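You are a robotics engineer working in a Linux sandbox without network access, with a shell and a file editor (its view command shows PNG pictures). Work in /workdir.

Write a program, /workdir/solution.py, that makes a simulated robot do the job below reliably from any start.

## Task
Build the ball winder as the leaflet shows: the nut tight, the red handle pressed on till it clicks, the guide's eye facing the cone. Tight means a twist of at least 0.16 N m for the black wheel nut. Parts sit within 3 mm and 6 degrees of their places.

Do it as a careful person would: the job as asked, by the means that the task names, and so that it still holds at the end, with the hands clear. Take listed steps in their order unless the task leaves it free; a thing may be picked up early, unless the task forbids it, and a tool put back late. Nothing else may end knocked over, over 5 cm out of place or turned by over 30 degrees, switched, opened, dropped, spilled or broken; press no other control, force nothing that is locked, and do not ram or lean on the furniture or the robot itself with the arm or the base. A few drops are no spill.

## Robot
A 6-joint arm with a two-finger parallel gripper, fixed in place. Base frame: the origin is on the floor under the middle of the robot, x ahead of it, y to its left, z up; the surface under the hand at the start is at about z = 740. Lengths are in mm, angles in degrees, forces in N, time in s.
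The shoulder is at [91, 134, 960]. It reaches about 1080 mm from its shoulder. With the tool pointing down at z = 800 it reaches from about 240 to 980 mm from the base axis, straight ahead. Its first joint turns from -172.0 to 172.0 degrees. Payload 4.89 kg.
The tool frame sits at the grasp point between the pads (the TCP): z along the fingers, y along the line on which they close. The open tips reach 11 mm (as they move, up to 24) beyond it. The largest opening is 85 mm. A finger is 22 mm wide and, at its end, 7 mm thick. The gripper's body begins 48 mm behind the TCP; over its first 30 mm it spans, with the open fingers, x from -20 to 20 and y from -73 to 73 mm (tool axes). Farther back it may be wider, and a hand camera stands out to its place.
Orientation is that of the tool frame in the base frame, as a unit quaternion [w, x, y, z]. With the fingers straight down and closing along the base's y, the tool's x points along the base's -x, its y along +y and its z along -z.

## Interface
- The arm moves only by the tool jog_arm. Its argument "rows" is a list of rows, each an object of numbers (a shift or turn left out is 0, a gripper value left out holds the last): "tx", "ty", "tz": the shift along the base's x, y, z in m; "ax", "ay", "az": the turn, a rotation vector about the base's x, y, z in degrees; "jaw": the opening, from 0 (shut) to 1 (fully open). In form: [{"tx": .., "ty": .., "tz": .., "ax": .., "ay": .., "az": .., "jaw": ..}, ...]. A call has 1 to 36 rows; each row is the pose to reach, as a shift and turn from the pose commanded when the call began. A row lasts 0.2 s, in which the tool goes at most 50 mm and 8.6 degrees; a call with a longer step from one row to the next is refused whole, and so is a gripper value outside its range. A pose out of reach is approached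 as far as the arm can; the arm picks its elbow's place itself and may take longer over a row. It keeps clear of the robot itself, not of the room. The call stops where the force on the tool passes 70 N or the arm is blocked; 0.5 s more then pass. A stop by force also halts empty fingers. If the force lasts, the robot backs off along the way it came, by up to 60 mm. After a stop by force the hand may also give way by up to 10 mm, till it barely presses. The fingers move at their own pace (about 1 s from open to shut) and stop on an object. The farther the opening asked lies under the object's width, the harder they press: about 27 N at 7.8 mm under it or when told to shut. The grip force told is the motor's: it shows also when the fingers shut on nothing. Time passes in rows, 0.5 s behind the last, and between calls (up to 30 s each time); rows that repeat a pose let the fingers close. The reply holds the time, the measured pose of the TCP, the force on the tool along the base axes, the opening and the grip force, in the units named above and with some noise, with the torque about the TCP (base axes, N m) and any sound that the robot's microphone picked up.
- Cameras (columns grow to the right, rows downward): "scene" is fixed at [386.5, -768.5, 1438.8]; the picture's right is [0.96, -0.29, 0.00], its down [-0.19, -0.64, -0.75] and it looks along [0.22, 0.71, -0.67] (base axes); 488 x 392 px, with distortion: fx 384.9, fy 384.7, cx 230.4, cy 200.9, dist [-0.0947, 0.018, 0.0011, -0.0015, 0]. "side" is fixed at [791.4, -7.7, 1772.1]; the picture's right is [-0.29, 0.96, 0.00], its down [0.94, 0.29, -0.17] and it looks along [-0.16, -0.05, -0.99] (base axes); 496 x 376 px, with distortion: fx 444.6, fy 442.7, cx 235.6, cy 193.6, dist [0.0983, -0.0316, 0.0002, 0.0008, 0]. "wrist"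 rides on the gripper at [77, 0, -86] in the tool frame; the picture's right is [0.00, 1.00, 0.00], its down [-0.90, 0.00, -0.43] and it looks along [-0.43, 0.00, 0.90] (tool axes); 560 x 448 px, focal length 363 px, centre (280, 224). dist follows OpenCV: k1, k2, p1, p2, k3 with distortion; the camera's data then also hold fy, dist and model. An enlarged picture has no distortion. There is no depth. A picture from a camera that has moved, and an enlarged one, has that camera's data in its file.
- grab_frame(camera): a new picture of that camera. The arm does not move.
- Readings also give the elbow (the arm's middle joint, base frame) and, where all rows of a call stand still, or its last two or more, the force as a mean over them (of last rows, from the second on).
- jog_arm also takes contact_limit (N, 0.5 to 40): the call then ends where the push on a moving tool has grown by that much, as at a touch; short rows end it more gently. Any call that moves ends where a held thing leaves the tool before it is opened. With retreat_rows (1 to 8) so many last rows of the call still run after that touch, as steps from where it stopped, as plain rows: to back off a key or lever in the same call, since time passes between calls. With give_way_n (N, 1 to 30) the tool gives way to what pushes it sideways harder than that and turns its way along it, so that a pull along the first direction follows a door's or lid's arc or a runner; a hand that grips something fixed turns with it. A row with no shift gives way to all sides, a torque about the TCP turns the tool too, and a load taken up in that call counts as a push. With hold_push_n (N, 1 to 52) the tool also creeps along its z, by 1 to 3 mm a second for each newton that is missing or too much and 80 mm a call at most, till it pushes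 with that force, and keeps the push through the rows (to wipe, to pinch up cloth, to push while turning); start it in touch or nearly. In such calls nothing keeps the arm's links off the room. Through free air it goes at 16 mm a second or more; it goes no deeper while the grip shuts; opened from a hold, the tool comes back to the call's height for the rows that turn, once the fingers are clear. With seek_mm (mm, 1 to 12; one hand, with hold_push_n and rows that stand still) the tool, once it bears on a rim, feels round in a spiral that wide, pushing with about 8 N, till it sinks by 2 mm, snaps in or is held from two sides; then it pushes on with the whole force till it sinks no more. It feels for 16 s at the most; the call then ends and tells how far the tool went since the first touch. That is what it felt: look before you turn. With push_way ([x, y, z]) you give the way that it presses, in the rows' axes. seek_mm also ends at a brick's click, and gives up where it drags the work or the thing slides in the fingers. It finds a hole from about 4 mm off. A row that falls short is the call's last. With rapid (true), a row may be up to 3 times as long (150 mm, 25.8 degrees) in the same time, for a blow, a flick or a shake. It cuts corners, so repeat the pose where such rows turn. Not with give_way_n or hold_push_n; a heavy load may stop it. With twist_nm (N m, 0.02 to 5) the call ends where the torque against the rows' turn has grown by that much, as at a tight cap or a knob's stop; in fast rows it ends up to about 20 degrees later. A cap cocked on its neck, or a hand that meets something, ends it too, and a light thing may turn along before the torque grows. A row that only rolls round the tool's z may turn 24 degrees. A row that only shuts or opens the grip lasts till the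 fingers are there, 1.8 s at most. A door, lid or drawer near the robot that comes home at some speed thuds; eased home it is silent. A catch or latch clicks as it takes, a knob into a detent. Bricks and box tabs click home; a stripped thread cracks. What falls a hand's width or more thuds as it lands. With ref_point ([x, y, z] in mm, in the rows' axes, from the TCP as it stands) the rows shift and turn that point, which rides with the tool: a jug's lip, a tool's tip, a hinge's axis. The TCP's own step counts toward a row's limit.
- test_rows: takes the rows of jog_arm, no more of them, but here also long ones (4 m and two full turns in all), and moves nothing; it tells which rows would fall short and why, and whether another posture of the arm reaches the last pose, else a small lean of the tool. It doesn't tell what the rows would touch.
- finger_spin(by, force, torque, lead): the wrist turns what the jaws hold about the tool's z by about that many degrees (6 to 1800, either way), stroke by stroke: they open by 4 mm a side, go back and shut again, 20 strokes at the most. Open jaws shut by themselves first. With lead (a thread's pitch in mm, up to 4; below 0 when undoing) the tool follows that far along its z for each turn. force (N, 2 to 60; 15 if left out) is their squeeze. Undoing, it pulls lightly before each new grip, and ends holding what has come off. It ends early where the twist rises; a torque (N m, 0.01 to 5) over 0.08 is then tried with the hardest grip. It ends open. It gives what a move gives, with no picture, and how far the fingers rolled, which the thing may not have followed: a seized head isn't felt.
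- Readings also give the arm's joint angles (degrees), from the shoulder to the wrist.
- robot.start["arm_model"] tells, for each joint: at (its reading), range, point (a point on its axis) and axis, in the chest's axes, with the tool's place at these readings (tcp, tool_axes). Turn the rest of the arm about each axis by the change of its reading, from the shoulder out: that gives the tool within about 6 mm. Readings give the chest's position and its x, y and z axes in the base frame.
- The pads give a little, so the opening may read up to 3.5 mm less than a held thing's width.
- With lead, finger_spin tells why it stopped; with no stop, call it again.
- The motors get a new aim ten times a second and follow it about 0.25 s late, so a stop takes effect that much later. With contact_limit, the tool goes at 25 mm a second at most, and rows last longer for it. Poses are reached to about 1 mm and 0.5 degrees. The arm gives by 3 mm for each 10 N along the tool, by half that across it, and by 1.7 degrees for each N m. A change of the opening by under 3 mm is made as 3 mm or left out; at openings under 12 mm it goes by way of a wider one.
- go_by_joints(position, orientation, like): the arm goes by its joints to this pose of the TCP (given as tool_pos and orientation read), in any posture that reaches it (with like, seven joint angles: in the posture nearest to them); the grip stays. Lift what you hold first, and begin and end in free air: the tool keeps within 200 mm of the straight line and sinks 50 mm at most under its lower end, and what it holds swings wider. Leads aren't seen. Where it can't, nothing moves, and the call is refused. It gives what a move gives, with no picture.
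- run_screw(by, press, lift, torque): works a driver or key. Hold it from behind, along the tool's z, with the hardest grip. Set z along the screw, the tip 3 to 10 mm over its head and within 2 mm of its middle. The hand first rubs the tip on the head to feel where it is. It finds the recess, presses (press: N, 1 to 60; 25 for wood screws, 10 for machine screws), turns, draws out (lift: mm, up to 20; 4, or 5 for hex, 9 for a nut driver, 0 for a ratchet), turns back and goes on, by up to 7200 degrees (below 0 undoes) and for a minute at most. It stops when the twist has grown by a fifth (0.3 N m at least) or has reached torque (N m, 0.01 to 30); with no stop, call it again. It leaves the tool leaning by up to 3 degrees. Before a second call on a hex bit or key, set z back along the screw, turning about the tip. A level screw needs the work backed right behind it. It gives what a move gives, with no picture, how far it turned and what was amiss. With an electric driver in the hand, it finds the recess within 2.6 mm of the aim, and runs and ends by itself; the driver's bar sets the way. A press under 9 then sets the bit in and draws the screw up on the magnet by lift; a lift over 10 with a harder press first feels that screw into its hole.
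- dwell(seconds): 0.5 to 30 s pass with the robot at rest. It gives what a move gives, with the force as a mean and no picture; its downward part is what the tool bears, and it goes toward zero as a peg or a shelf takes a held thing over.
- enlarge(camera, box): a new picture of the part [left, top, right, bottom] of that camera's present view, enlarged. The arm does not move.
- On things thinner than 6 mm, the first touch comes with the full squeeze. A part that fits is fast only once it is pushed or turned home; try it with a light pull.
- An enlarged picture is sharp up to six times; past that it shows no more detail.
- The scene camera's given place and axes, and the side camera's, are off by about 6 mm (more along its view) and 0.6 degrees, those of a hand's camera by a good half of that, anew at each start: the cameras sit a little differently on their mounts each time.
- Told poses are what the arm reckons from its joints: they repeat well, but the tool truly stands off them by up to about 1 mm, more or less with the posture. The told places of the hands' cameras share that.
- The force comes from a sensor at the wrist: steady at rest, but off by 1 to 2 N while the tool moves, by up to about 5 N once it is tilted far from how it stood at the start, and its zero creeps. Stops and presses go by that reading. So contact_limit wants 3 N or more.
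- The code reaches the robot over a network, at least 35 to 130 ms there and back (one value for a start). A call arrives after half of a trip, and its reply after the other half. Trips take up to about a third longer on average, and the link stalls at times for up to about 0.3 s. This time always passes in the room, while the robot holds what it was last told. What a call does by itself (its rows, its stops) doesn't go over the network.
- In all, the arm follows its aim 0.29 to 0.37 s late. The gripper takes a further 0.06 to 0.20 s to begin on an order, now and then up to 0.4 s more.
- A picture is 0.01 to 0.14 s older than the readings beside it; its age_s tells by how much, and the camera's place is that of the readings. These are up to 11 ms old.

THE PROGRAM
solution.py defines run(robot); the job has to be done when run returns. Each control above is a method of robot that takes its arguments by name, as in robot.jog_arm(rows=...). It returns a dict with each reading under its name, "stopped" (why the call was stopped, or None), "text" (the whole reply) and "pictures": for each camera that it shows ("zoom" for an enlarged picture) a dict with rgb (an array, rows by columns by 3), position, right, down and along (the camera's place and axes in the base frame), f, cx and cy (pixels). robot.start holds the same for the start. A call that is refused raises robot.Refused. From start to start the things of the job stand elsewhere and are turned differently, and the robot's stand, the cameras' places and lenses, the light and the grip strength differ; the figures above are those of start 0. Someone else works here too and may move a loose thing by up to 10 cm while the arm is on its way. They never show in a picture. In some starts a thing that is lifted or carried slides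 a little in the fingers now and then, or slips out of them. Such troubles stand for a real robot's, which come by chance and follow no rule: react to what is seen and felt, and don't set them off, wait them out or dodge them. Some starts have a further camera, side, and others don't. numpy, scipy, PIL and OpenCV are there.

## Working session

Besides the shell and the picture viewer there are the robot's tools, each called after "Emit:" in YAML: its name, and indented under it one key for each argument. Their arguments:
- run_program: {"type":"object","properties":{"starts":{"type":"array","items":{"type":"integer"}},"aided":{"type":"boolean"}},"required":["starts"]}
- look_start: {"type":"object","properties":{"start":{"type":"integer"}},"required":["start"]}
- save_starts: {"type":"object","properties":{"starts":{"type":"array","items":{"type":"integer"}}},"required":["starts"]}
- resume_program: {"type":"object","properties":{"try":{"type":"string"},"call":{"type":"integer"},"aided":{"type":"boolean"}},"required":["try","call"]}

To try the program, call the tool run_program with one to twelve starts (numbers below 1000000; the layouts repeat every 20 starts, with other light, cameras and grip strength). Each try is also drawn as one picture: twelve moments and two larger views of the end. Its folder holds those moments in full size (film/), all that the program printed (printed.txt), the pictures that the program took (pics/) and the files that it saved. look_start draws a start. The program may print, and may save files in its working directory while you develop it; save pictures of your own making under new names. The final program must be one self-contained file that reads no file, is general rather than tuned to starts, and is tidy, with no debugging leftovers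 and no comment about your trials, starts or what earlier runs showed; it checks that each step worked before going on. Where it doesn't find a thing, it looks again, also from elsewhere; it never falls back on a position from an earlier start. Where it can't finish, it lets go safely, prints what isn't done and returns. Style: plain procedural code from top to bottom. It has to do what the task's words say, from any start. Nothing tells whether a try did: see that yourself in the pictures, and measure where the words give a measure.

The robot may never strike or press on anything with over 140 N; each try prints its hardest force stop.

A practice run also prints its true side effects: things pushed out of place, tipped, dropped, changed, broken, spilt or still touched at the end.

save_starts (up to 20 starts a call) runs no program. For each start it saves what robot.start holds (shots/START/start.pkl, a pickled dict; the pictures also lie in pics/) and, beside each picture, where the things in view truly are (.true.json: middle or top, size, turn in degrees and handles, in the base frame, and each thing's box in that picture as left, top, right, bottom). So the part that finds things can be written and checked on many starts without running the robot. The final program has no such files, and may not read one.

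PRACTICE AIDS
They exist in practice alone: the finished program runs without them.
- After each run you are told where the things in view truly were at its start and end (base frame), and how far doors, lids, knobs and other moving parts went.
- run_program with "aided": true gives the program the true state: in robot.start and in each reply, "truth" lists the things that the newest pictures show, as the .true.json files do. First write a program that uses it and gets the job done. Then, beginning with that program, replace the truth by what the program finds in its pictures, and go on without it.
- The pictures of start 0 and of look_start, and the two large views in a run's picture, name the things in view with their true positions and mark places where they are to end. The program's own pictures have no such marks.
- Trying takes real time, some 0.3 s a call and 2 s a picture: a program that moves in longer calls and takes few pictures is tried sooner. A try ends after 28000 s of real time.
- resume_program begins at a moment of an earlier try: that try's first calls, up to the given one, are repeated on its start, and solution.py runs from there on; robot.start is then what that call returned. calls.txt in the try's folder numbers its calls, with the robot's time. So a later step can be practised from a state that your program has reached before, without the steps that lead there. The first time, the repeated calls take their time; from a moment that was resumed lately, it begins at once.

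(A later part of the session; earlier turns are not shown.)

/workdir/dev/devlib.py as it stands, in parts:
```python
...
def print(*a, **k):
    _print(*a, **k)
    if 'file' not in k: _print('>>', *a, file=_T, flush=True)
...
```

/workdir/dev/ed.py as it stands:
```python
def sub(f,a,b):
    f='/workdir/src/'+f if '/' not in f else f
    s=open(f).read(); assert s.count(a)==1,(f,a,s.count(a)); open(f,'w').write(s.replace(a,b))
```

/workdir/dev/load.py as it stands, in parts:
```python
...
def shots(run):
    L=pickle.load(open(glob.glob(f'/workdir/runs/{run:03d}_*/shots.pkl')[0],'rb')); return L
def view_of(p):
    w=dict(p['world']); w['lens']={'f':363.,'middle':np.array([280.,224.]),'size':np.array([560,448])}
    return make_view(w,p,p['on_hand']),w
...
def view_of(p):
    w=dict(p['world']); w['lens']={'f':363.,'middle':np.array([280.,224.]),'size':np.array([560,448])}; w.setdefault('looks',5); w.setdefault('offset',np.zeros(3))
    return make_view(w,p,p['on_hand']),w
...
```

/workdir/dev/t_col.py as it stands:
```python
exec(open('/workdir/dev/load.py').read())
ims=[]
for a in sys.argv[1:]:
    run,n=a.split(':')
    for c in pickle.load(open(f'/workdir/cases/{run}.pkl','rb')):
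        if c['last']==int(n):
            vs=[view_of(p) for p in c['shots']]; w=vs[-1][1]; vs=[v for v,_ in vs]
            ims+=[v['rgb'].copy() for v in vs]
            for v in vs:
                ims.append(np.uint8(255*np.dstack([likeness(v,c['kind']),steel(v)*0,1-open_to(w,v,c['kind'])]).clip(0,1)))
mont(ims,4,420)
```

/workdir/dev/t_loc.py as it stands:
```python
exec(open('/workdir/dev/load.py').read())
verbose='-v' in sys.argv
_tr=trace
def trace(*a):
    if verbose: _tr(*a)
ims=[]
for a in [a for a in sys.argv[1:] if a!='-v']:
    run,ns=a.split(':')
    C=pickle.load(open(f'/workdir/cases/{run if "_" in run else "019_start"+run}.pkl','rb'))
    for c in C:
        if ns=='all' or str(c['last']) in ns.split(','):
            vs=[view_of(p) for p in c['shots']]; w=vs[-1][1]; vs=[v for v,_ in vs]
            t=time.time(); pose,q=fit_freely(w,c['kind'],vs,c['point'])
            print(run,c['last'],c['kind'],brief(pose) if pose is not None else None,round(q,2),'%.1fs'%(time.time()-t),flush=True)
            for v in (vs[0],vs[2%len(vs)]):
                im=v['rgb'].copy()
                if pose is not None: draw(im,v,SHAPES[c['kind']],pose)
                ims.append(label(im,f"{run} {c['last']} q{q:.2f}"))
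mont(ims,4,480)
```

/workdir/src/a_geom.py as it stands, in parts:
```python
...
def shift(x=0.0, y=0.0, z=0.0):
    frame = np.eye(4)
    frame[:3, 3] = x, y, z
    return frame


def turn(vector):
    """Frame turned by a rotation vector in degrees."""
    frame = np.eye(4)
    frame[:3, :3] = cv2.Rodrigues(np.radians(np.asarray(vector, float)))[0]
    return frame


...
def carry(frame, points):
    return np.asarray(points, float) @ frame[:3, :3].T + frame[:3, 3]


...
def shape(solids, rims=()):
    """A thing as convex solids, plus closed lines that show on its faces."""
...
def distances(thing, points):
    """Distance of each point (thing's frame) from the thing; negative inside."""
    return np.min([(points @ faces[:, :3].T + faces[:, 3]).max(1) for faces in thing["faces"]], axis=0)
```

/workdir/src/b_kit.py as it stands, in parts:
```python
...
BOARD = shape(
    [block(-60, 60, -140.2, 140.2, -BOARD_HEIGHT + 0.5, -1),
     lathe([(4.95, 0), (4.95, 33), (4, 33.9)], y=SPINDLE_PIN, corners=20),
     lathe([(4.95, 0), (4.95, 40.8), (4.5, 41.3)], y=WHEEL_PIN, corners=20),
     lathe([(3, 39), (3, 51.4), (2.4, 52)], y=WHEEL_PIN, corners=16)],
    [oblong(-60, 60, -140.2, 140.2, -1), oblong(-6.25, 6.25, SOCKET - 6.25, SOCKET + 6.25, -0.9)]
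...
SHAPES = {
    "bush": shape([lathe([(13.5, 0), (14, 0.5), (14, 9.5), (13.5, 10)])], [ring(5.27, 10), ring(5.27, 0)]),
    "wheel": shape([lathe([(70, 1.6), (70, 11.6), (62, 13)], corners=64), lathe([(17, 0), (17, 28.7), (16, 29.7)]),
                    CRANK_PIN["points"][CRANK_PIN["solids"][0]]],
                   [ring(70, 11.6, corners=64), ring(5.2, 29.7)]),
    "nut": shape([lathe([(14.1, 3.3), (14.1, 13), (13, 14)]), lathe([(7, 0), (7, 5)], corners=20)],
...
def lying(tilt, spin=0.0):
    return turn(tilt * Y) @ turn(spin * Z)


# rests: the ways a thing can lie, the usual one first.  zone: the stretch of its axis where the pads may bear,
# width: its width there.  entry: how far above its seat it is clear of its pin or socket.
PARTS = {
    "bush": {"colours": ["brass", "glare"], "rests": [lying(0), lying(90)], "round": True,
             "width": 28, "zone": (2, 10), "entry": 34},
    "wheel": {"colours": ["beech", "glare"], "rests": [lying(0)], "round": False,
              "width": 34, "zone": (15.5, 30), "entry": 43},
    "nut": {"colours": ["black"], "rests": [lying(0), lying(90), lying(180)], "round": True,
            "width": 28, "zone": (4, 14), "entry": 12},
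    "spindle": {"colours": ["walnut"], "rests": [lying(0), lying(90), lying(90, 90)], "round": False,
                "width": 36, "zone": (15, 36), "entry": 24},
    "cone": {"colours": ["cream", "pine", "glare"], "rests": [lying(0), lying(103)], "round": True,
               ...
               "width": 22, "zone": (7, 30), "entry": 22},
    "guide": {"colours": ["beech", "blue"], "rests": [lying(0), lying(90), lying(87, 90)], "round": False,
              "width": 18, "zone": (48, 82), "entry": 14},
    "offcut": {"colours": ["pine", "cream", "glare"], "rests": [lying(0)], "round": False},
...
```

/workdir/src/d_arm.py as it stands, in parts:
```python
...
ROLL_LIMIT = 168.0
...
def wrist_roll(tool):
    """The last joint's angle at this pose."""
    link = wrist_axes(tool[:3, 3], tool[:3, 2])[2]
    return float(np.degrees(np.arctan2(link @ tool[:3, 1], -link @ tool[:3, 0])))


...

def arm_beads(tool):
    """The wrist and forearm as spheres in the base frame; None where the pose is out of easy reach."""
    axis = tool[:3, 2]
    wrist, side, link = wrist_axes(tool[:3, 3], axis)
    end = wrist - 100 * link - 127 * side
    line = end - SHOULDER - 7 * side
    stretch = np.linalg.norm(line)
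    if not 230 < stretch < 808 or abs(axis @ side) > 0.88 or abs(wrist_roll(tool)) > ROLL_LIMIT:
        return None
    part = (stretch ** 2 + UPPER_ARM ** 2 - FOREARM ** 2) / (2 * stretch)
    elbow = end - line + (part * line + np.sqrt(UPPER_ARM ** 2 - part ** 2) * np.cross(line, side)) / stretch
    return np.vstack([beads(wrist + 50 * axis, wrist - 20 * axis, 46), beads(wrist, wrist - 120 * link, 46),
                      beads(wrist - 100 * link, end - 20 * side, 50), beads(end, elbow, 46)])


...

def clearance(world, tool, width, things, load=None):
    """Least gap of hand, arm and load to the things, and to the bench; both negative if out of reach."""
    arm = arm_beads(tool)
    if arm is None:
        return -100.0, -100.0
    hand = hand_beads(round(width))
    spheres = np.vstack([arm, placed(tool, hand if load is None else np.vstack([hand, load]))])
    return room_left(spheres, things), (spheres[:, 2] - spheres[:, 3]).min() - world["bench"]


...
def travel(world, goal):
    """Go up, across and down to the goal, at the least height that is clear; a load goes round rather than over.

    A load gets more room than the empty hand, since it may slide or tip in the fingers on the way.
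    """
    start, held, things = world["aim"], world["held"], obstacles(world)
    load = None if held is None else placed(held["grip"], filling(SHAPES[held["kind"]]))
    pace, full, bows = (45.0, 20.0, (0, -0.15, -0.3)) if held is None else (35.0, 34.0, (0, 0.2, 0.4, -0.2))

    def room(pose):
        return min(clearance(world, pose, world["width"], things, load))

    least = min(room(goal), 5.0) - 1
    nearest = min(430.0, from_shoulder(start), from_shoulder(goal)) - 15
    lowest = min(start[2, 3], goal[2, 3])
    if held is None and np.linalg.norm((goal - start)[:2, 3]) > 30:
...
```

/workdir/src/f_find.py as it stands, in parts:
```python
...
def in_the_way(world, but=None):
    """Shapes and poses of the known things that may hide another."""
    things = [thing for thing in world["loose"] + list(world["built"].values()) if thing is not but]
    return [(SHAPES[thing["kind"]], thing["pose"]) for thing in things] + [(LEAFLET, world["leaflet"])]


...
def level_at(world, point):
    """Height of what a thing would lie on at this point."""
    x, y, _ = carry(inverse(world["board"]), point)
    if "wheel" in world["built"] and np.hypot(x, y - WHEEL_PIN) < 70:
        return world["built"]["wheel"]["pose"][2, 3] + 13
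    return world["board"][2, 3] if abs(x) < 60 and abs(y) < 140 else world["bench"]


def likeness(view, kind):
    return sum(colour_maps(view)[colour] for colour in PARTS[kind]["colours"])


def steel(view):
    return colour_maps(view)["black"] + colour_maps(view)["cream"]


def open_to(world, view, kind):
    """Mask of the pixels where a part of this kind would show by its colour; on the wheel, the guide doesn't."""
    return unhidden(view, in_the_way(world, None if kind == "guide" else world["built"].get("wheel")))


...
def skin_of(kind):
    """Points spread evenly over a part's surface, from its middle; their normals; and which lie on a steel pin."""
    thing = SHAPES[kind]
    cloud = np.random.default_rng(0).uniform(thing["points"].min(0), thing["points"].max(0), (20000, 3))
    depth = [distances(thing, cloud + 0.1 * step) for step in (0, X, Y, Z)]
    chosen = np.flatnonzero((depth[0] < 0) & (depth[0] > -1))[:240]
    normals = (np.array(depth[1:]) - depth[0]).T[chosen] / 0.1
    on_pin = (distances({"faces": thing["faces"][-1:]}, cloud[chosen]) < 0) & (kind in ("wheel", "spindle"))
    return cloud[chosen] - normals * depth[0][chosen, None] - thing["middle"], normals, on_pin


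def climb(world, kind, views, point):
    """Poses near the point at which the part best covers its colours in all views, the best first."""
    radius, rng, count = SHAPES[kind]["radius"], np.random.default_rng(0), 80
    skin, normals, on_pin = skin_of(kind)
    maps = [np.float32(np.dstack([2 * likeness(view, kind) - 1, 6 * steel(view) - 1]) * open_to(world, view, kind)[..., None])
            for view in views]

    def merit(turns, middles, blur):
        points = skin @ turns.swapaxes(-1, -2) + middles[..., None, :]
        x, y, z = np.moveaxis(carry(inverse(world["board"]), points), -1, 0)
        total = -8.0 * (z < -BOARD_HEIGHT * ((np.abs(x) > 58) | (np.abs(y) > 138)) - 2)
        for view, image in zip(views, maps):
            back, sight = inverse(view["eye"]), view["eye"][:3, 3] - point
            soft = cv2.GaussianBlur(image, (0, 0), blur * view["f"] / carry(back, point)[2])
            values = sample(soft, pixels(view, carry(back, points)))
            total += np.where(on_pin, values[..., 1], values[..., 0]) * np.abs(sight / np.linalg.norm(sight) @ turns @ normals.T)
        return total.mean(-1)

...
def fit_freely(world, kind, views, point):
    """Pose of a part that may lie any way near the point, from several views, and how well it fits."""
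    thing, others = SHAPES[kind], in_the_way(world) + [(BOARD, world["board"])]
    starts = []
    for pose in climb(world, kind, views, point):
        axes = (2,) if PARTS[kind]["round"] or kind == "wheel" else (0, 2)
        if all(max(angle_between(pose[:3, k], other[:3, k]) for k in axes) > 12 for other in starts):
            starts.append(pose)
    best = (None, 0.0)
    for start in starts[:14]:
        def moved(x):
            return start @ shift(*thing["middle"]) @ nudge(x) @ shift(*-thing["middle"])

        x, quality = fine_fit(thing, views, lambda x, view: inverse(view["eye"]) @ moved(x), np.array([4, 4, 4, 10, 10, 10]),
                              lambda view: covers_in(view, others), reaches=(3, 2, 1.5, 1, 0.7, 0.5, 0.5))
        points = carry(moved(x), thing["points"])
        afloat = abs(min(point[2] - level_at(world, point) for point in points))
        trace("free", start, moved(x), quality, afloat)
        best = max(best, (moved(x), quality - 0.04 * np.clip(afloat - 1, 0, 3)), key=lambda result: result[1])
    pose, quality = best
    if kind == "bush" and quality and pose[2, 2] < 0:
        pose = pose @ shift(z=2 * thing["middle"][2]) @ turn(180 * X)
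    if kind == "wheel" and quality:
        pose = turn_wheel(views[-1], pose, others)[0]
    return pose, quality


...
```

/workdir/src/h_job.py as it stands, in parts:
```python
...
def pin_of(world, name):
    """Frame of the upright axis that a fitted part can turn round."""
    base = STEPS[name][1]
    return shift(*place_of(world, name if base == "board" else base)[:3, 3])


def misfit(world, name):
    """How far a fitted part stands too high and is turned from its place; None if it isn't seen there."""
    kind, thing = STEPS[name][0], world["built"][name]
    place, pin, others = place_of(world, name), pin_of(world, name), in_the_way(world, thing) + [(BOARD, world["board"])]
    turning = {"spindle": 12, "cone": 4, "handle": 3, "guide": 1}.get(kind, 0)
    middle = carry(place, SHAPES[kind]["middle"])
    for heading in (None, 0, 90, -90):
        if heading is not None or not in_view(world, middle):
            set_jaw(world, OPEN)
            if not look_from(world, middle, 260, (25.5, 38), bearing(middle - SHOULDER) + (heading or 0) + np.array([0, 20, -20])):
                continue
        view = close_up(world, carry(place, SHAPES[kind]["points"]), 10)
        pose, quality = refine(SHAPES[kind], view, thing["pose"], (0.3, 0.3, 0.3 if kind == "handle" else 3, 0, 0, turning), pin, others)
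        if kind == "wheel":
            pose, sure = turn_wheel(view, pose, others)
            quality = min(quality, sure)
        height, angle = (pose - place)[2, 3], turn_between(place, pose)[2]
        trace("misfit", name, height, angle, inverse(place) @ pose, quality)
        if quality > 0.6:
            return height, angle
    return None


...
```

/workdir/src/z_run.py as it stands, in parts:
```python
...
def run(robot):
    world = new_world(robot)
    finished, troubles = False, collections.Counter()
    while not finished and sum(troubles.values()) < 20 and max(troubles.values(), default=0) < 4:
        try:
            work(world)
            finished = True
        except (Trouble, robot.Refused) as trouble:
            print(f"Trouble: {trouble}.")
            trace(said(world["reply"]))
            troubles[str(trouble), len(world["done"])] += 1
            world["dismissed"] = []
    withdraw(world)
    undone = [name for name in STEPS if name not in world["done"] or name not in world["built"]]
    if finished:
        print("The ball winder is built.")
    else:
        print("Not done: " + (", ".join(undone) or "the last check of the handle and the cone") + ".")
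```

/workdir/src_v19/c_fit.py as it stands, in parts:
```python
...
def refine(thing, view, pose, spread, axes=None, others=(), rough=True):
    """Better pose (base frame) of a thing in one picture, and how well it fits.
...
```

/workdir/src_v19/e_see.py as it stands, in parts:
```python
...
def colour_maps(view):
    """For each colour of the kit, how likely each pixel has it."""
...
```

```bash
cd /workdir; cp -r src src_v24; python3 - <<'E'
exec(open('dev/ed.py').read())
sub('b_kit.py','''    "wheel": {"colours": ["beech", "glare"], "rests": [lying(0)], "round": False,
''','''    "wheel": {"colours": ["beech", "brass", "glare"], "fitting": STEEL, "rests": [lying(0)], "round": False,
''')
sub('b_kit.py','''    "spindle": {"colours": ["walnut"], "rests": [lying(0), lying(90), lying(90, 90)], "round": False,
''','''    "spindle": {"colours": ["walnut"], "fitting": STEEL, "rests": [lying(0), lying(90), lying(90, 90)], "round": False,
''')
sub('b_kit.py','''    "guide": {"colours": ["beech", "blue"], "rests": [lying(0), lying(90), lying(87, 90)], "round": False,
''','''    "guide": {"colours": ["beech", "brass", "glare", "blue"], "fitting": ["blue"],
              "rests": [lying(0), lying(90), lying(87, 90)], "round": False,
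''')
sub('b_kit.py','''# rests: the ways a thing can lie, the usual one first.  zone: the stretch of its axis where the pads may bear,
# width: its width there.  entry: how far above its seat it is clear of its pin or socket.
''','''# fitting: the colours of its pin or eye, the last solid of its shape.  rests: the ways it can lie, the usual one
# first.  zone: the stretch of its axis where the pads may bear; width: its width there.  entry: how far above its
# seat it is clear of its pin or socket.
STEEL = ["black", "cream"]
''')
sub('f_find.py','''def likeness(view, kind):
    return sum(colour_maps(view)[colour] for colour in PARTS[kind]["colours"])


def steel(view):
    return colour_maps(view)["black"] + colour_maps(view)["cream"]
''','''def likeness(view, kind, piece="colours"):
    """How likely each pixel has the colours of a part, or of its fitting."""
    return sum(colour_maps(view)[colour] for colour in PARTS[kind].get(piece, PARTS[kind]["colours"]))
''')
sub('f_find.py','''their normals; and which lie on a steel pin."""''','''their normals; and which lie on its fitting."""''')
sub('f_find.py','''    on_pin = (distances({"faces": thing["faces"][-1:]}, cloud[chosen]) < 0) & (kind in ("wheel", "spindle"))
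    return cloud[chosen] - normals * depth[0][chosen, None] - thing["middle"], normals, on_pin''','''    on_fitting = (distances({"faces": thing["faces"][-1:]}, cloud[chosen]) < 0) & ("fitting" in PARTS[kind])
    return cloud[chosen] - normals * depth[0][chosen, None] - thing["middle"], normals, on_fitting''')
sub('f_find.py','''    skin, normals, on_pin = skin_of(kind)
    maps = [np.float32(np.dstack([2 * likeness(view, kind) - 1, 6 * steel(view) - 1]) * open_to(world, view, kind)[..., None])
            for view in views]
''','''    skin, normals, on_fitting = skin_of(kind)
    maps = [np.float32(np.dstack([2 * likeness(view, kind) - 1, 6 * likeness(view, kind, "fitting") - 1])
                       * open_to(world, view, kind)[..., None]) for view in views]
''')
sub('f_find.py','''            total += np.where(on_pin, values[..., 1], values[..., 0]) * np.abs(sight / np.linalg.norm(sight) @ turns @ normals.T)
''','''            facing = np.abs(sight / np.linalg.norm(sight) @ turns @ normals.T)
            total += facing * np.where(on_fitting, values[..., 1], values[..., 0])
''')
E
sed -i 's/steel(v)\*0/likeness(v,c["kind"])*0/' dev/t_col.py
python3 dev/t_loc.py 024_start14:all 024_start17:all 024_start5:all 024_start13:all
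```

```text
024_start14 64 guide [320.40 399.99 748.16 | yaw -162.8 tilt 89.6>-43] 0.92 5.5s
024_start17 48 wheel [637.11 -5.49 779.03 | yaw -91.4 tilt 35.2>168] 0.85 3.7s
024_start17 87 guide [598.78 195.87 747.87 | yaw 135.4 tilt 89.3>-88] 0.89 5.3s
024_start17 94 guide [598.91 195.93 748.28 | yaw 171.1 tilt 89.7>-88] 0.84 5.3s
024_start17 101 guide [543.81 195.55 748.12 | yaw -41.8 tilt 89.5>-88] 0.94 5.1s
024_start5 49 nut [562.65 -226.96 753.03 | yaw 130.5 tilt 179.8>48] 0.78 4.9s
024_start5 71 spindle [493.40 144.99 756.84 | yaw -104.4 tilt 90.2>167] 0.85 5.6s
024_start5 81 spindle [489.90 86.35 757.10 | yaw -133.5 tilt 90.3>137] 0.82 5.6s
024_start5 109 guide [668.24 1.75 747.24 | yaw 88.3 tilt 89.7>-69] 0.84 5.6s
024_start5 116 guide [668.40 1.90 747.72 | yaw -133.3 tilt 89.9>-69] 0.83 5.7s
024_start5 123 guide [668.33 1.67 747.25 | yaw 134.6 tilt 89.6>-69] 0.86 5.4s
024_start5 131 guide [668.16 1.75 747.30 | yaw 96.2 tilt 89.7>-69] 0.82 5.0s
024_start5 147 guide [740.37 -20.53 804.50 | yaw 66.3 tilt 124.8>-119] 0.27 2.9s
024_start5 183 guide [613.95 2.54 747.38 | yaw 87.6 tilt 89.6>-70] 0.89 5.1s
024_start5 190 guide [613.96 2.64 747.74 | yaw -38.6 tilt 89.7>-70] 0.9 5.2s
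024_start5 194 guide [613.91 2.59 747.38 | yaw 97.6 tilt 89.6>-70] 0.87 5.3s
024_start5 209 guide [613.94 2.78 746.83 | yaw -42.6 tilt 89.6>-70] 0.85 5.2s
024_start13 62 spindle [597.67 251.33 756.40 | yaw -81.0 tilt 90.4>6] 0.82 5.1s
024_start13 78 cone [764.24 153.38 772.26 | yaw 11.9 tilt 103.1>90] 0.88 3.6s
024_start13 85 cone [715.27 142.16 751.18 | yaw -47.5 tilt 20.7>90] 0.94 4.6s
024_start13 109 guide [631.45 82.31 747.20 | yaw 129.8 tilt 89.5>-101] 0.95 5.2s
024_start13 117 guide [631.44 81.87 747.51 | yaw 165.0 tilt 89.9>-101] 0.88 5.3s
024_start13 126 guide [631.54 82.09 747.81 | yaw -26.5 tilt 89.8>-101] 0.92 5.1s
```

View /workdir/pics/m.png

```text
read_image /workdir/pics/m.png failed: ret.returncode=1, ret.stderr=b'convert: the picture is 1920x4608 pixels; each side may be at most 4096\n'
```

```bash
cd /workdir; python3 -c "
from PIL import Image
im=Image.open('pics/m.png'); w,h=im.size
a=im.crop((0,0,w,h//2)); b=im.crop((0,h//2,w,h))
o=Image.new('RGB',(2*w,h//2)); o.paste(a,(0,0)); o.paste(b,(w,0)); o.resize((2400,1440)).save('pics/m2.png')"
```

```text
(no output)
```

View /workdir/pics/m2.png

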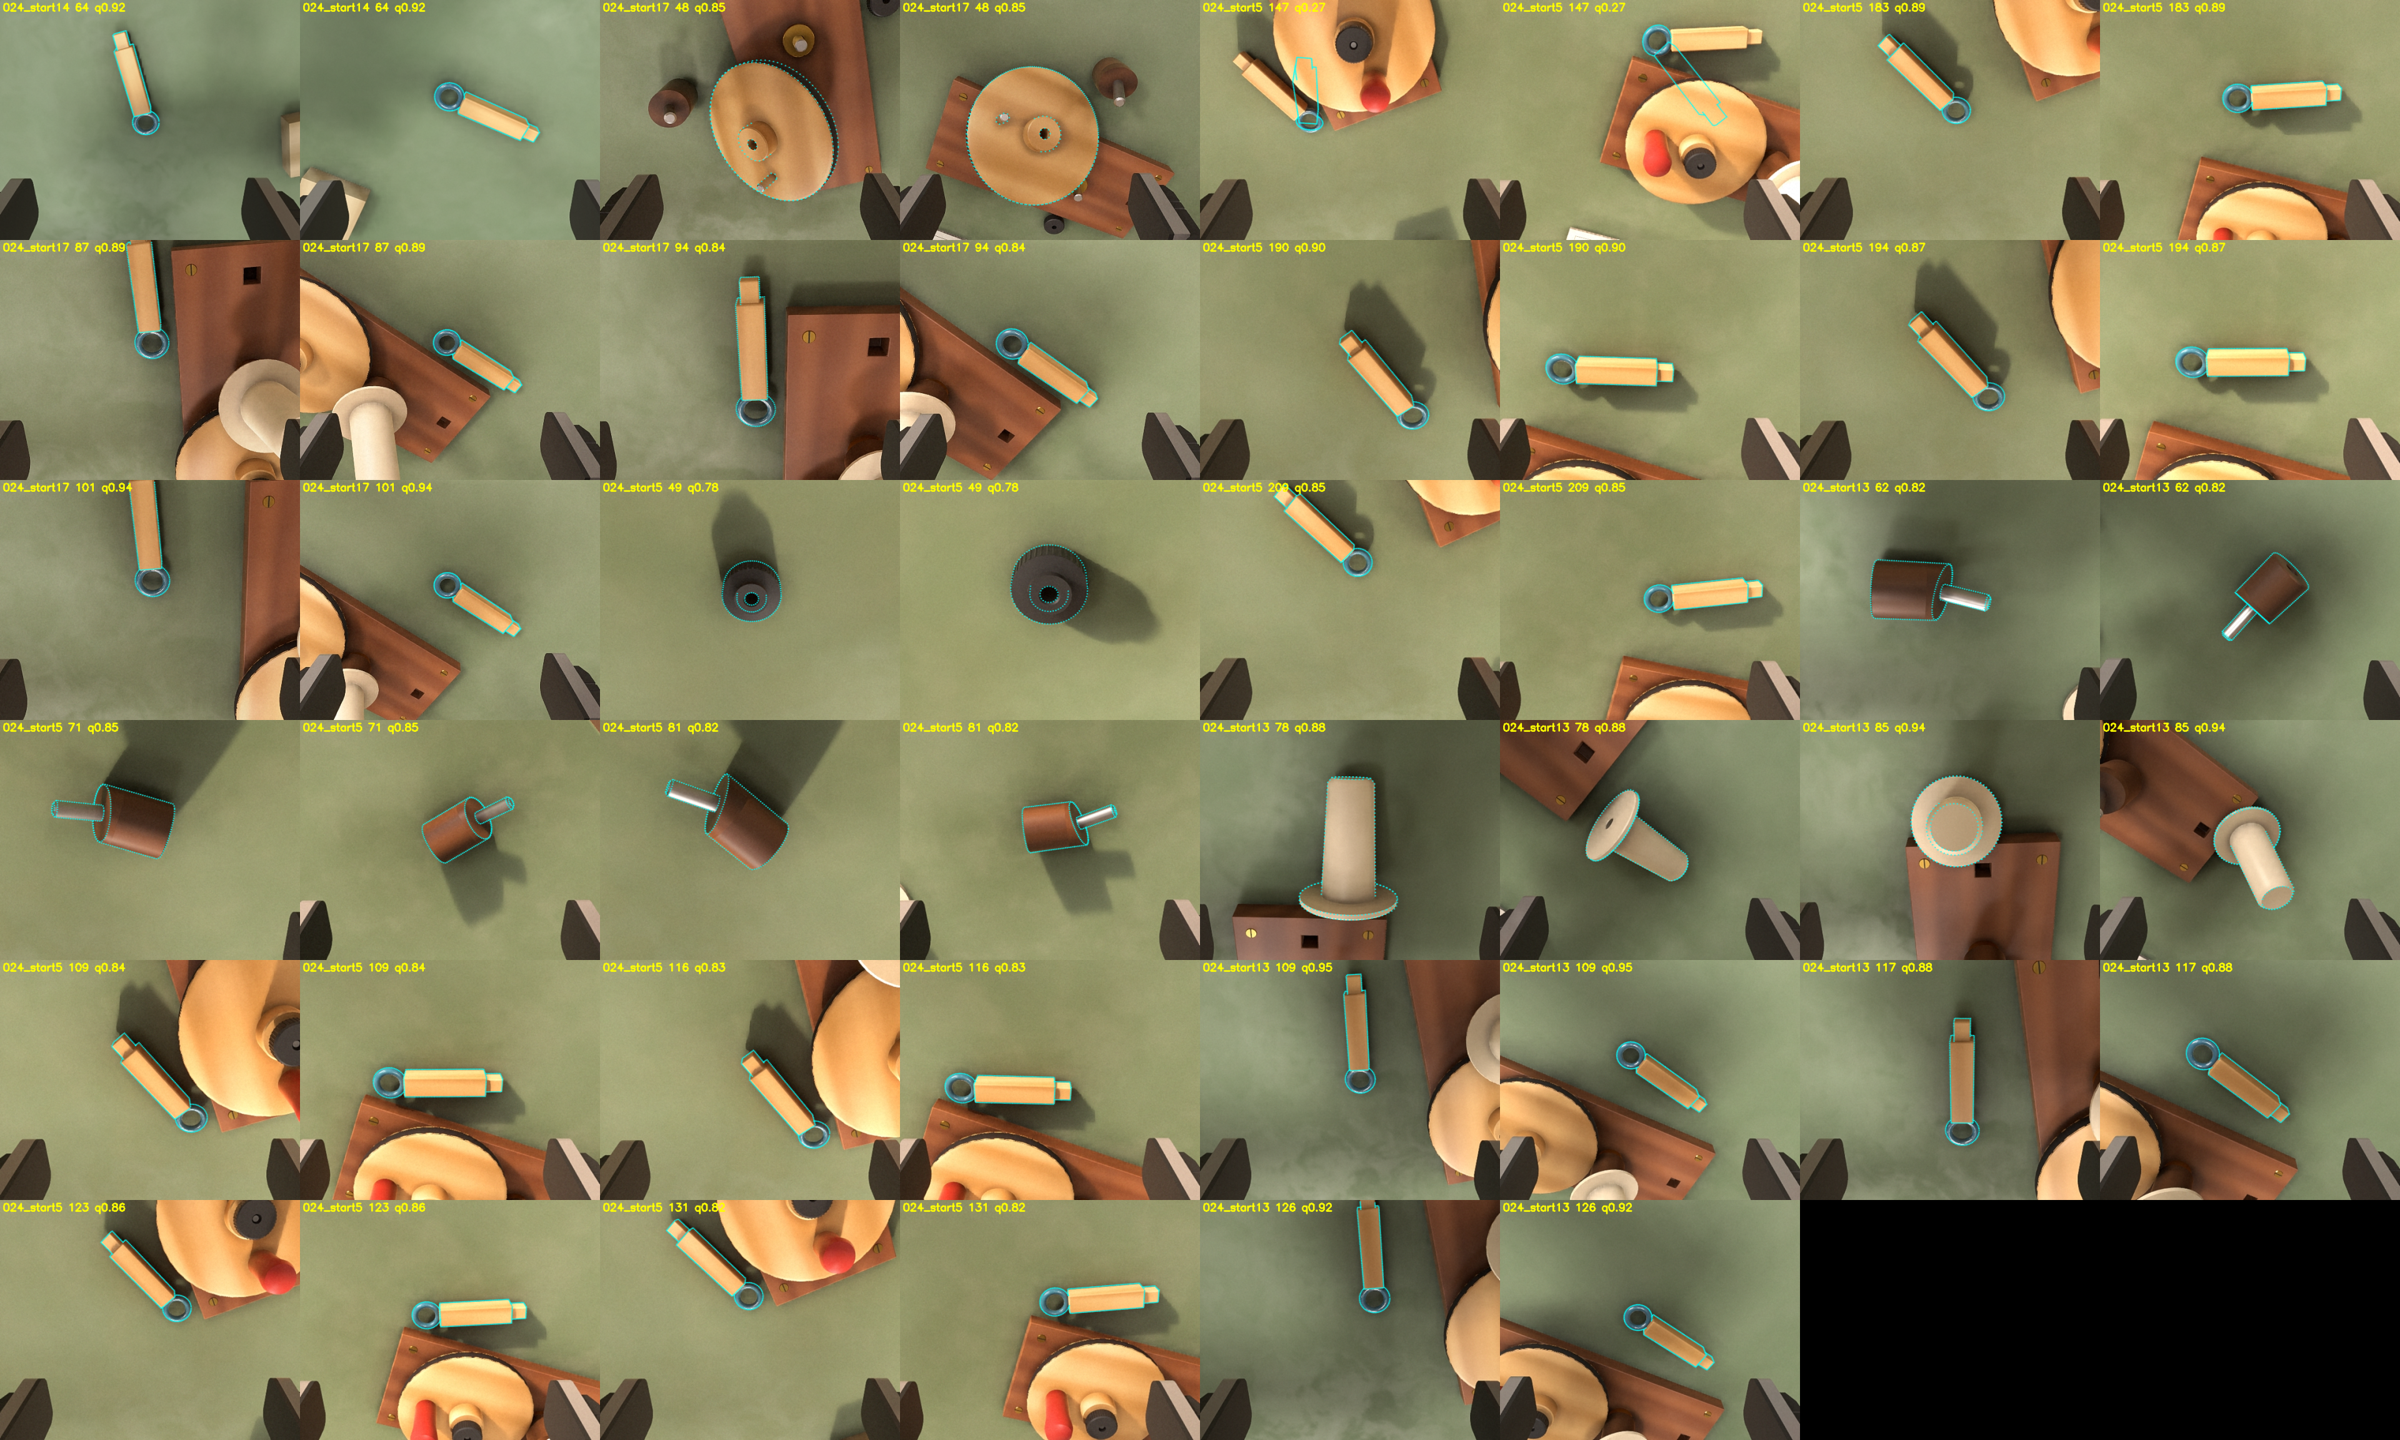

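```bash
cd /workdir; python3 - <<'E'
exec(open('dev/ed.py').read())
sub('d_arm.py','''def arm_beads(tool):
    """The wrist and forearm as spheres in the base frame; None where the pose is out of easy reach."""''','''def arm_beads(tool, slack=0.0):
    """The wrist and forearm as spheres in the base frame; None where the pose is out of easy reach.

    slack widens the limits, for poses that are only passed through.
    """''')
sub('d_arm.py','''    if not 230 < stretch < 808 or abs(axis @ side) > 0.88 or abs(wrist_roll(tool)) > ROLL_LIMIT:
        return None
''','''    if max(230 - stretch, stretch - 803, 300 * (abs(axis @ side) - 0.88), 3 * (abs(wrist_roll(tool)) - ROLL_LIMIT)) > slack:
        return None
''')
sub('d_arm.py','''def clearance(world, tool, width, things, load=None):
    """Least gap of hand, arm and load to the things, and to the bench; both negative if out of reach."""
    arm = arm_beads(tool)
''','''def clearance(world, tool, width, things, load=None, slack=0.0):
    """Least gap of hand, arm and load to the things, and to the bench; both negative if out of reach."""
    arm = arm_beads(tool, slack)
''')
sub('d_arm.py','''        return min(clearance(world, pose, world["width"], things, load))
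''','''        return min(clearance(world, pose, world["width"], things, load, 7.0))
''')
sub('f_find.py','''        points = carry(moved(x), thing["points"])
        afloat = abs(min(point[2] - level_at(world, point) for point in points))
        trace("free", start, moved(x), quality, afloat)
        best = max(best, (moved(x), quality - 0.04 * np.clip(afloat - 1, 0, 3)), key=lambda result: result[1])
''','''        afloat = min(point[2] - level_at(world, point) for point in carry(moved(x), thing["points"]))
        trace("free", start, moved(x), quality, afloat)
        pose = shift(z=-afloat * (-3 < afloat < 0)) @ moved(x)
        best = max(best, (pose, quality - 0.04 * np.clip(abs(afloat) - 1, 0, 3)), key=lambda result: result[1])
''')
E
grep -n "no clear way" -B12 runs/024_start16/trace.txt | cut -c1-220 | head -60; cat dev/snap.py dev/t_plan.py
```

```text
47-    in hand tipped [ 0.2  -0.08 -0.15] [-0.12 -0.36  0.  ] 1.0 28.2 #44
48-    down [0.38 -0.52 -0.01 | yaw -0.2 tilt 0.2>138] F: [0.4, 0.0, 0.1] | row 21: touch #44
49-    misfit spindle's bush -0.23 0.0 [0.38 -0.27 -0.23 | yaw 0.0 tilt 0.0>-21] 0.98 #45
50-    PLAN bush 43 -300 0 [582.62 -30.90 764.57 | yaw 155.5 tilt 178.8>130] #46
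51-    look again bush [ 0.04 -0.08  0.  ] [582.31 -30.55 739.07 | yaw -69.5 tilt 1.2>-50] 0.99 #47
52-    gripped bush 27.5 39.7 [-0.13 -0.51 26.01 | yaw 165.2 tilt 179.7>65] #47
53-    in hand still [-0.19  0.    0.05] [-0.05 -0.06 -0.  ] 1.0 27.5 #48
54-    in hand slid [-0.25  0.03  0.15] [-0.05 -0.07 -0.  ] 1.0 27.5 #48
55-    in hand tipped [-0.09 -0.01  0.03] [-0.33 -1.1  -0.01] 1.0 27.5 #48
56-    down [0.22 0.25 0.08 | yaw -0.2 tilt 0.2>147] F: [-0.1, -0.1, 0.7] | row 21: touch #48
57-    misfit wheel's bush -0.42 0.0 [0.39 0.23 -0.42 | yaw 0.0 tilt 0.0>3] 0.98 #49
58-    PLAN wheel 49 0 0 [739.39 -277.09 777.70 | yaw 116.1 tilt 180.0>-57] #50
59:>> Trouble: there is no clear way for the hand.
60-    F: [0.8, 0.4, -1.2] | mean force: [0.98, 0.22, -1.4] #50
61:>> Trouble: there is no clear way for the hand.
62-    F: [0.9, 0.1, -1.4] | mean force: [0.94, 0.21, -1.37] #50
63:>> Trouble: there is no clear way for the hand.
64-    F: [0.8, 0.1, -1.3] | mean force: [0.91, 0.22, -1.38] #50
65:>> Trouble: there is no clear way for the hand.
# keep only the world snapshots of a run
import pickle,sys
for run in sys.argv[1:]:
    L=pickle.load(open(f'/workdir/runs/{run}/shots.pkl','rb'))
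    pickle.dump([(p['tag'],p['world']) for p in L],open(f'/workdir/cases/w_{run}.pkl','wb')); del L
exec(open('/workdir/dev/load.py').read())
for run in sys.argv[2:]:
    kind=sys.argv[1]
    tag,w=pickle.load(open(f'/workdir/cases/w_{run}.pkl','rb'))[-1]
    print(run,tag,brief(w['board']))
    th=[t for t in w['loose'] if t['kind']==kind][0]; print(th['pose'])
    seat=place_of(w,kind)
    print('can grip',can_grip(w,th),'direct',plan_grip(w,th,seat,40*Z) is not None)
    for lean in LEANS:
        r=[]
        for spin in range(0,360,90):
            g,b=leant_grip(kind,spin%180,lean,(round(tilt_of(th['pose'])),0))
            G=turn(spin*Z)@g; T=th['pose']@G
            if abs(T[2,1])<0.34 and T[2,2]<0: r.append((spin,round(float(b),1),np.round(clearance(w,T,33,obstacles(w)),1).tolist(),round(float(hand_room(w,kind,th['pose'],G,33,obstacles(w,th),40*Z)),1),
                 [round(float(hand_room(w,kind,seat,turn(k*Z)@G,27,obstacles(w,th),40*Z)),1) for k in (0,180)]))
        print(lean,r)
```

```bash
cd /workdir; grep -n "handle" runs/024_start4/trace.txt | cut -c1-220 | head -20; ls runs/024_start4; cat dev/devlib.py; grep -h SLIP runs/*/trace.txt | cut -c1-120
```

```text
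3:    examined handle 0.69 0.89 [715.20 -32.77 751.03 | yaw 136.4 tilt 88.0>136] #9
116:    examined handle 0.79 0.97 [694.27 -55.62 751.30 | yaw 115.8 tilt 88.0>116] #81
117:    PLAN handle 30 -120 -45 [680.68 -27.45 767.73 | yaw -64.2 tilt 137.0>-64] #81
118:    look again handle [ 0.61 -0.37  0.  ] [694.88 -55.99 751.30 | yaw 115.6 tilt 88.0>116] 1.0 #82
119:    gripped handle 22.0 44.5 [11.54 0.44 33.36 | yaw -67.8 tilt 135.1>180] #82
120:    FORCED handle [-72.44 -95.14 93.75 | yaw 5.3 tilt 78.6>108] #82
121:>> Trouble: forced drop of handle.
123:>> Trouble: no handle is to be seen.
125:>> Trouble: no handle is to be seen.
127:>> Trouble: no handle is to be seen.
129:>> Trouble: no handle is to be seen.
131:>> Not done: handle, guide.
calls.txt
film
film.png
pics
printed.txt
shots.pkl
solution.py
trace.txt
import pickle, time, os
np.set_printoptions(precision=2, suppress=True, linewidth=200)
_LOG = []
_T = open('trace.txt', 'w')
_print = print
def print(*a, **k):
    _print(*a, **k)
    if 'file' not in k: _print('>>', *a, file=_T, flush=True)
_mv = make_view
def make_view(world, picture, on_hand):
    v = _mv(world, picture, on_hand)
    import inspect
    tag = '/'.join(f.function for f in inspect.stack()[1:4] if f.function not in ('picture', 'close_up', '<module>'))
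    v['n'] = len(_LOG)
    _LOG.append(dict(picture, tag=tag, on_hand=on_hand, world=pickle.loads(pickle.dumps({k: w for k, w in world.items() if k not in ('robot', 'reply', 'lens', 'sights')})), t=world['reply']['t']))
    return v
def dump():
    pickle.dump(_LOG, open('shots.pkl', 'wb'))
def brief(T):
    return '[%.2f %.2f %.2f | yaw %.1f tilt %.1f>%.0f]' % (*T[:3, 3], bearing(T[:3, 0]), angle_between(T[:3, 2], Z), bearing(T[:3, 2]))

def trace(*a):
    print('   ', *[brief(x) if isinstance(x, np.ndarray) and x.shape == (4, 4) else (round(float(x), 2) if isinstance(x, (float, np.floating)) else x) for x in a], '#%d' % (len(_LOG) - 1), file=_T, flush=True)

def said(r):
    t = ' | '.join(l for l in r['text'].split('\n') if l.split(':')[0] not in ('t','tool_pos','orientation','joint angles','elbow','chest position','chest axes','gripper_force','moment','width',"joints allow a turn about the tool's z of"))
    return t.split('; the commanded')[0].replace('the force on the tool changed by as much as was asked', 'touch').replace('stopped in ', '').replace('ft_force', 'F')
_run = run
def run(robot):
    try:
        _run(robot)
    finally:
        dump()
    SLIP bush [784.57 69.34 817.11 | yaw -0.1 tilt 0.4>-113] F: [-0.8, 0.1, -0.2] | row 14: the held thing left the tool
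    SLIP guide [684.93 50.86 783.42 | yaw 90.0 tilt 0.2>24] F: [-1.0, 0.0, 0.8] | row 15: the held thing left the tool #
    SLIP bush [160.07 689.26 797.04 | yaw 60.0 tilt 0.0>149] F: [0.0, 0.9, 0.2] | row 5: the held thing left the tool #3
    SLIP bush [667.52 8.39 793.40 | yaw -0.5 tilt 0.3>-34] F: [0.3, 0.3, 1.5] | row 9: the held thing left the tool #26
    SLIP wheel [726.85 -144.75 871.36 | yaw -90.0 tilt 6.3>67] F: [-8.7, -15.7, 30.2] | row 15: the held thing left the 
    SLIP wheel [688.54 -259.51 790.71 | yaw -54.8 tilt 0.2>-121] F: [-0.2, -0.1, -0.1] | row 10: the held thing left the
    SLIP handle [485.61 -235.64 871.74 | yaw 46.8 tilt 88.6>34] F: [1.0, -0.8, 0.7] | row 16: the held thing left the to
    SLIP wheel [764.72 -332.53 845.07 | yaw 121.0 tilt 0.2>-92] F: [-0.2, -0.1, 0.5] | heard: thud | row 12: the held th
    SLIP cone [727.58 162.80 832.58 | yaw 90.0 tilt 0.0>172] F: [0.8, -0.5, 0.3] | row 5: the held thing left the tool #
    SLIP spindle [634.83 57.85 828.35 | yaw 31.3 tilt 0.3>66] F: [-0.8, -0.7, 0.8] | row 16: the held thing left the too
    SLIP cone [757.19 138.87 905.89 | yaw 175.8 tilt 100.8>84] F: [1.7, -1.5, -0.4] | row 11: the held thing left the to
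    SLIP guide [298.52 455.33 904.66 | yaw 80.1 tilt 14.6>-10] F: [1.0, 0.7, 0.4] | heard: thud | row 26: the held thing
    SLIP spindle [493.62 62.18 802.70 | yaw -155.3 tilt 92.8>127] F: [0.9, 0.4, 0.2] | row 12: the held thing left the t
    SLIP cone [644.85 22.57 849.54 | yaw 75.0 tilt 0.4>49] F: [0.4, -0.6, 0.6] | row 6: the held thing left the tool #86
```

```bash
cd /workdir; du -sh runs; df -h . | tail -1; ls runs | tr '\n' ' '; cat > dev/x4.py <<'E'
exec(open('/workdir/dev/load.py').read())
for f in sorted(glob.glob('/workdir/runs/02[34]_*/shots.pkl')):
    L=pickle.load(open(f,'rb'))
    for p in L:
        if p['tag'].startswith('misfit') and 'guide' in p['world']['built'] and 'guide' not in p['world']['done']:
            v,w=view_of(p); th=w['built']['guide']; pin=pin_of(w,'guide'); others=in_the_way(w,th)+[(BOARD,w['board'])]
            a=refine(SHAPES['guide'],v,th['pose'],(0.3,0.3,3,0,0,1),pin,others)
            b=refine(SHAPES['guide'],v,a[0]@turn(90*Z),(0.3,0.3,0.3,0,0,1),pin,others)
            print(f.split('/')[3],round(a[1],2),round(b[1],2),flush=True)
    del L
E
python3 dev/x4.py
```

```text
6.4G	runs
/dev/vda        252G  8.2G   74G  11% /
002_start0 003_start4 004_start0 005_start0 006_start0 007_start0 008_start0 008_start4 009_start0 010_start0 011_start0 012_start0 013_start0 014_start0 014_start1 014_start2 015_start10 015_start11 015_start3 015_start4 015_start5 015_start6 015_start7 015_start8 015_start9 016_start12 016_start13 016_start14 016_start15 016_start16 016_start17 016_start18 016_start19 017_start0 018_start19 018_start4 018_start5 019_start0 019_start1 019_start2 019_start3 019_start6 019_start7 020_start20 020_start21 020_start22 020_start23 021_start0 021_start1 021_start3 021_start6 022_start0 023_start0 023_start10 023_start11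 023_start6 023_start8 023_start9 024_start12 024_start13 024_start14 024_start15 024_start16 024_start17 024_start18 024_start19 024_start2 024_start4 024_start5 024_start7 023_start0 0.92 0.67
023_start10 0.89 0.66
023_start11 0.97 0.67
023_start6 0.9 0.7
023_start8 0.89 0.66
023_start9 0.91 0.69
024_start12 0.91 0.66
024_start13 0.91 0.69
024_start15 0.93 0.66
024_start18 0.96 0.67
024_start19 0.64 0.57
024_start2 0.93 0.66
024_start5 0.86 0.73
024_start7 0.94 0.66
```

```bash
cd /workdir; python3 - <<'E'
exec(open('dev/ed.py').read())
sub('h_job.py','''            quality = min(quality, sure)
        height, angle''','''            quality = min(quality, sure)
        if kind == "guide" and refine(SHAPES[kind], view, pose @ turn(90 * Z), (0.3, 0.3, 0.3, 0, 0, 1), pin, others)[1] > quality:
            continue
        height, angle''')
sub('d_arm.py','(45.0, 20.0, (0, -0.15, -0.3))','(45.0, 20.0, (0, -0.15, -0.3, 0.15))')
sub('z_run.py','except (Trouble, robot.Refused) as trouble:','except (Trouble, robot.Refused, ValueError, cv2.error) as trouble:')
E
dev/build.sh; python3 dev/t_loc.py 0:32,60 1:44 2:58,94 3:54 6:47,111 7:166,153 021_start0:47,58,71,84 021_start6:86; grep -n "guide" runs/024_start19/trace.txt | cut -c1-200
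```

```text
0 32 bush [617.10 36.82 740.86 | yaw -132.1 tilt 1.1>11] 0.92 3.3s
0 60 spindle [728.22 123.03 758.69 | yaw 82.6 tilt 90.0>-7] 0.75 5.5s
1 44 wheel [783.02 -69.70 768.95 | yaw -89.1 tilt 0.2>-94] 0.78 3.5s
2 58 spindle [637.68 218.57 741.15 | yaw -9.6 tilt 0.3>-113] 0.77 5.8s
2 94 spindle [786.67 138.87 777.11 | yaw -16.1 tilt 88.3>70] 0.83 5.3s
3 54 wheel [754.57 -58.00 757.29 | yaw -141.3 tilt 14.9>-90] 0.93 3.7s
6 47 wheel [761.84 -334.03 739.15 | yaw -24.0 tilt 0.2>122] 0.88 4.1s
6 111 spindle [666.77 174.70 757.18 | yaw -8.7 tilt 89.8>81] 0.91 5.3s
7 153 spindle [679.73 -15.66 787.70 | yaw 119.7 tilt 108.2>-147] 0.13 5.2s
7 166 spindle [580.62 -55.20 757.54 | yaw 17.2 tilt 77.2>15] 0.86 5.8s
021_start0 47 wheel [673.29 -215.93 756.00 | yaw -79.2 tilt 13.3>-103] 0.89 3.9s
021_start0 58 nut [558.05 -131.85 740.74 | yaw -169.4 tilt 0.3>113] 0.83 5.0s
021_start0 71 spindle [706.12 127.72 740.68 | yaw -7.8 tilt 0.2>-132] 0.76 6.3s
021_start0 84 cone [655.72 176.57 774.76 | yaw -23.4 tilt 103.1>50] 0.8 3.5s
021_start6 86 cone [700.12 50.55 789.24 | yaw 32.4 tilt 115.9>94] 0.89 4.4s
3:    examined guide 0.38 0.86 [757.32 -103.78 740.00 | yaw -22.8 tilt 0.0>151] #9
69:    PLAN guide 33 -180 -30 [749.02 -100.30 814.95 | yaw 157.2 tilt 150.0>-23] #55
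70:    look again guide [ 0.85 -1.46 -0.  ] [758.17 -105.24 740.17 | yaw -22.5 tilt 0.0>-141] 0.95 #56
71:    gripped guide 18.1 26.8 [29.40 0.33 69.30 | yaw 0.1 tilt 150.4>180] #56
76:    look again guide [ 0.65 -0.07 -0.  ] [573.86 -133.13 740.17 | yaw 165.3 tilt 0.0>-113] 0.97 #58
150:    PLAN guide 33 0 -30 [565.15 -130.84 814.95 | yaw 165.3 tilt 150.0>-15] #92
151:    look again guide [-0.07 -0.   -0.  ] [573.79 -133.13 740.17 | yaw 165.3 tilt 0.0>-112] 0.98 #93
152:    gripped guide 18.1 26.7 [29.78 0.29 69.41 | yaw -0.1 tilt 150.0>-180] #93
153:    FORCED guide [-225.63 113.84 41.66 | yaw 137.1 tilt 8.5>0] #93
154:>> Trouble: forced drop of guide.
156:    examined guide 0.58 0.34 [714.28 93.29 740.17 | yaw 175.7 tilt 0.0>-179] #95
157:    examined guide 0.57 0.35 [714.46 92.99 740.17 | yaw 140.7 tilt 0.0>-61] #96
165:    located guide 4 [716.21  94.76 795.52] [622.15 98.29 748.47 | yaw 170.4 tilt 89.6>-6] 0.93 #100
166:    PLAN guide 33 0 -60 [692.14 91.00 768.73 | yaw 174.0 tilt 150.4>174] #100
167:    look again guide [-0.33 -0.22 -0.  ] [621.82 98.07 748.47 | yaw 170.5 tilt 89.6>-6] 0.91 #101
168:    gripped guide 18.1 27.1 [51.39 -0.20 52.37 | yaw -0.2 tilt 119.7>-180] #101
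173:    misfit guide 0.17 0.81 [-0.03 0.38 0.17 | yaw 0.8 tilt 0.0>116] 0.64 #103
```

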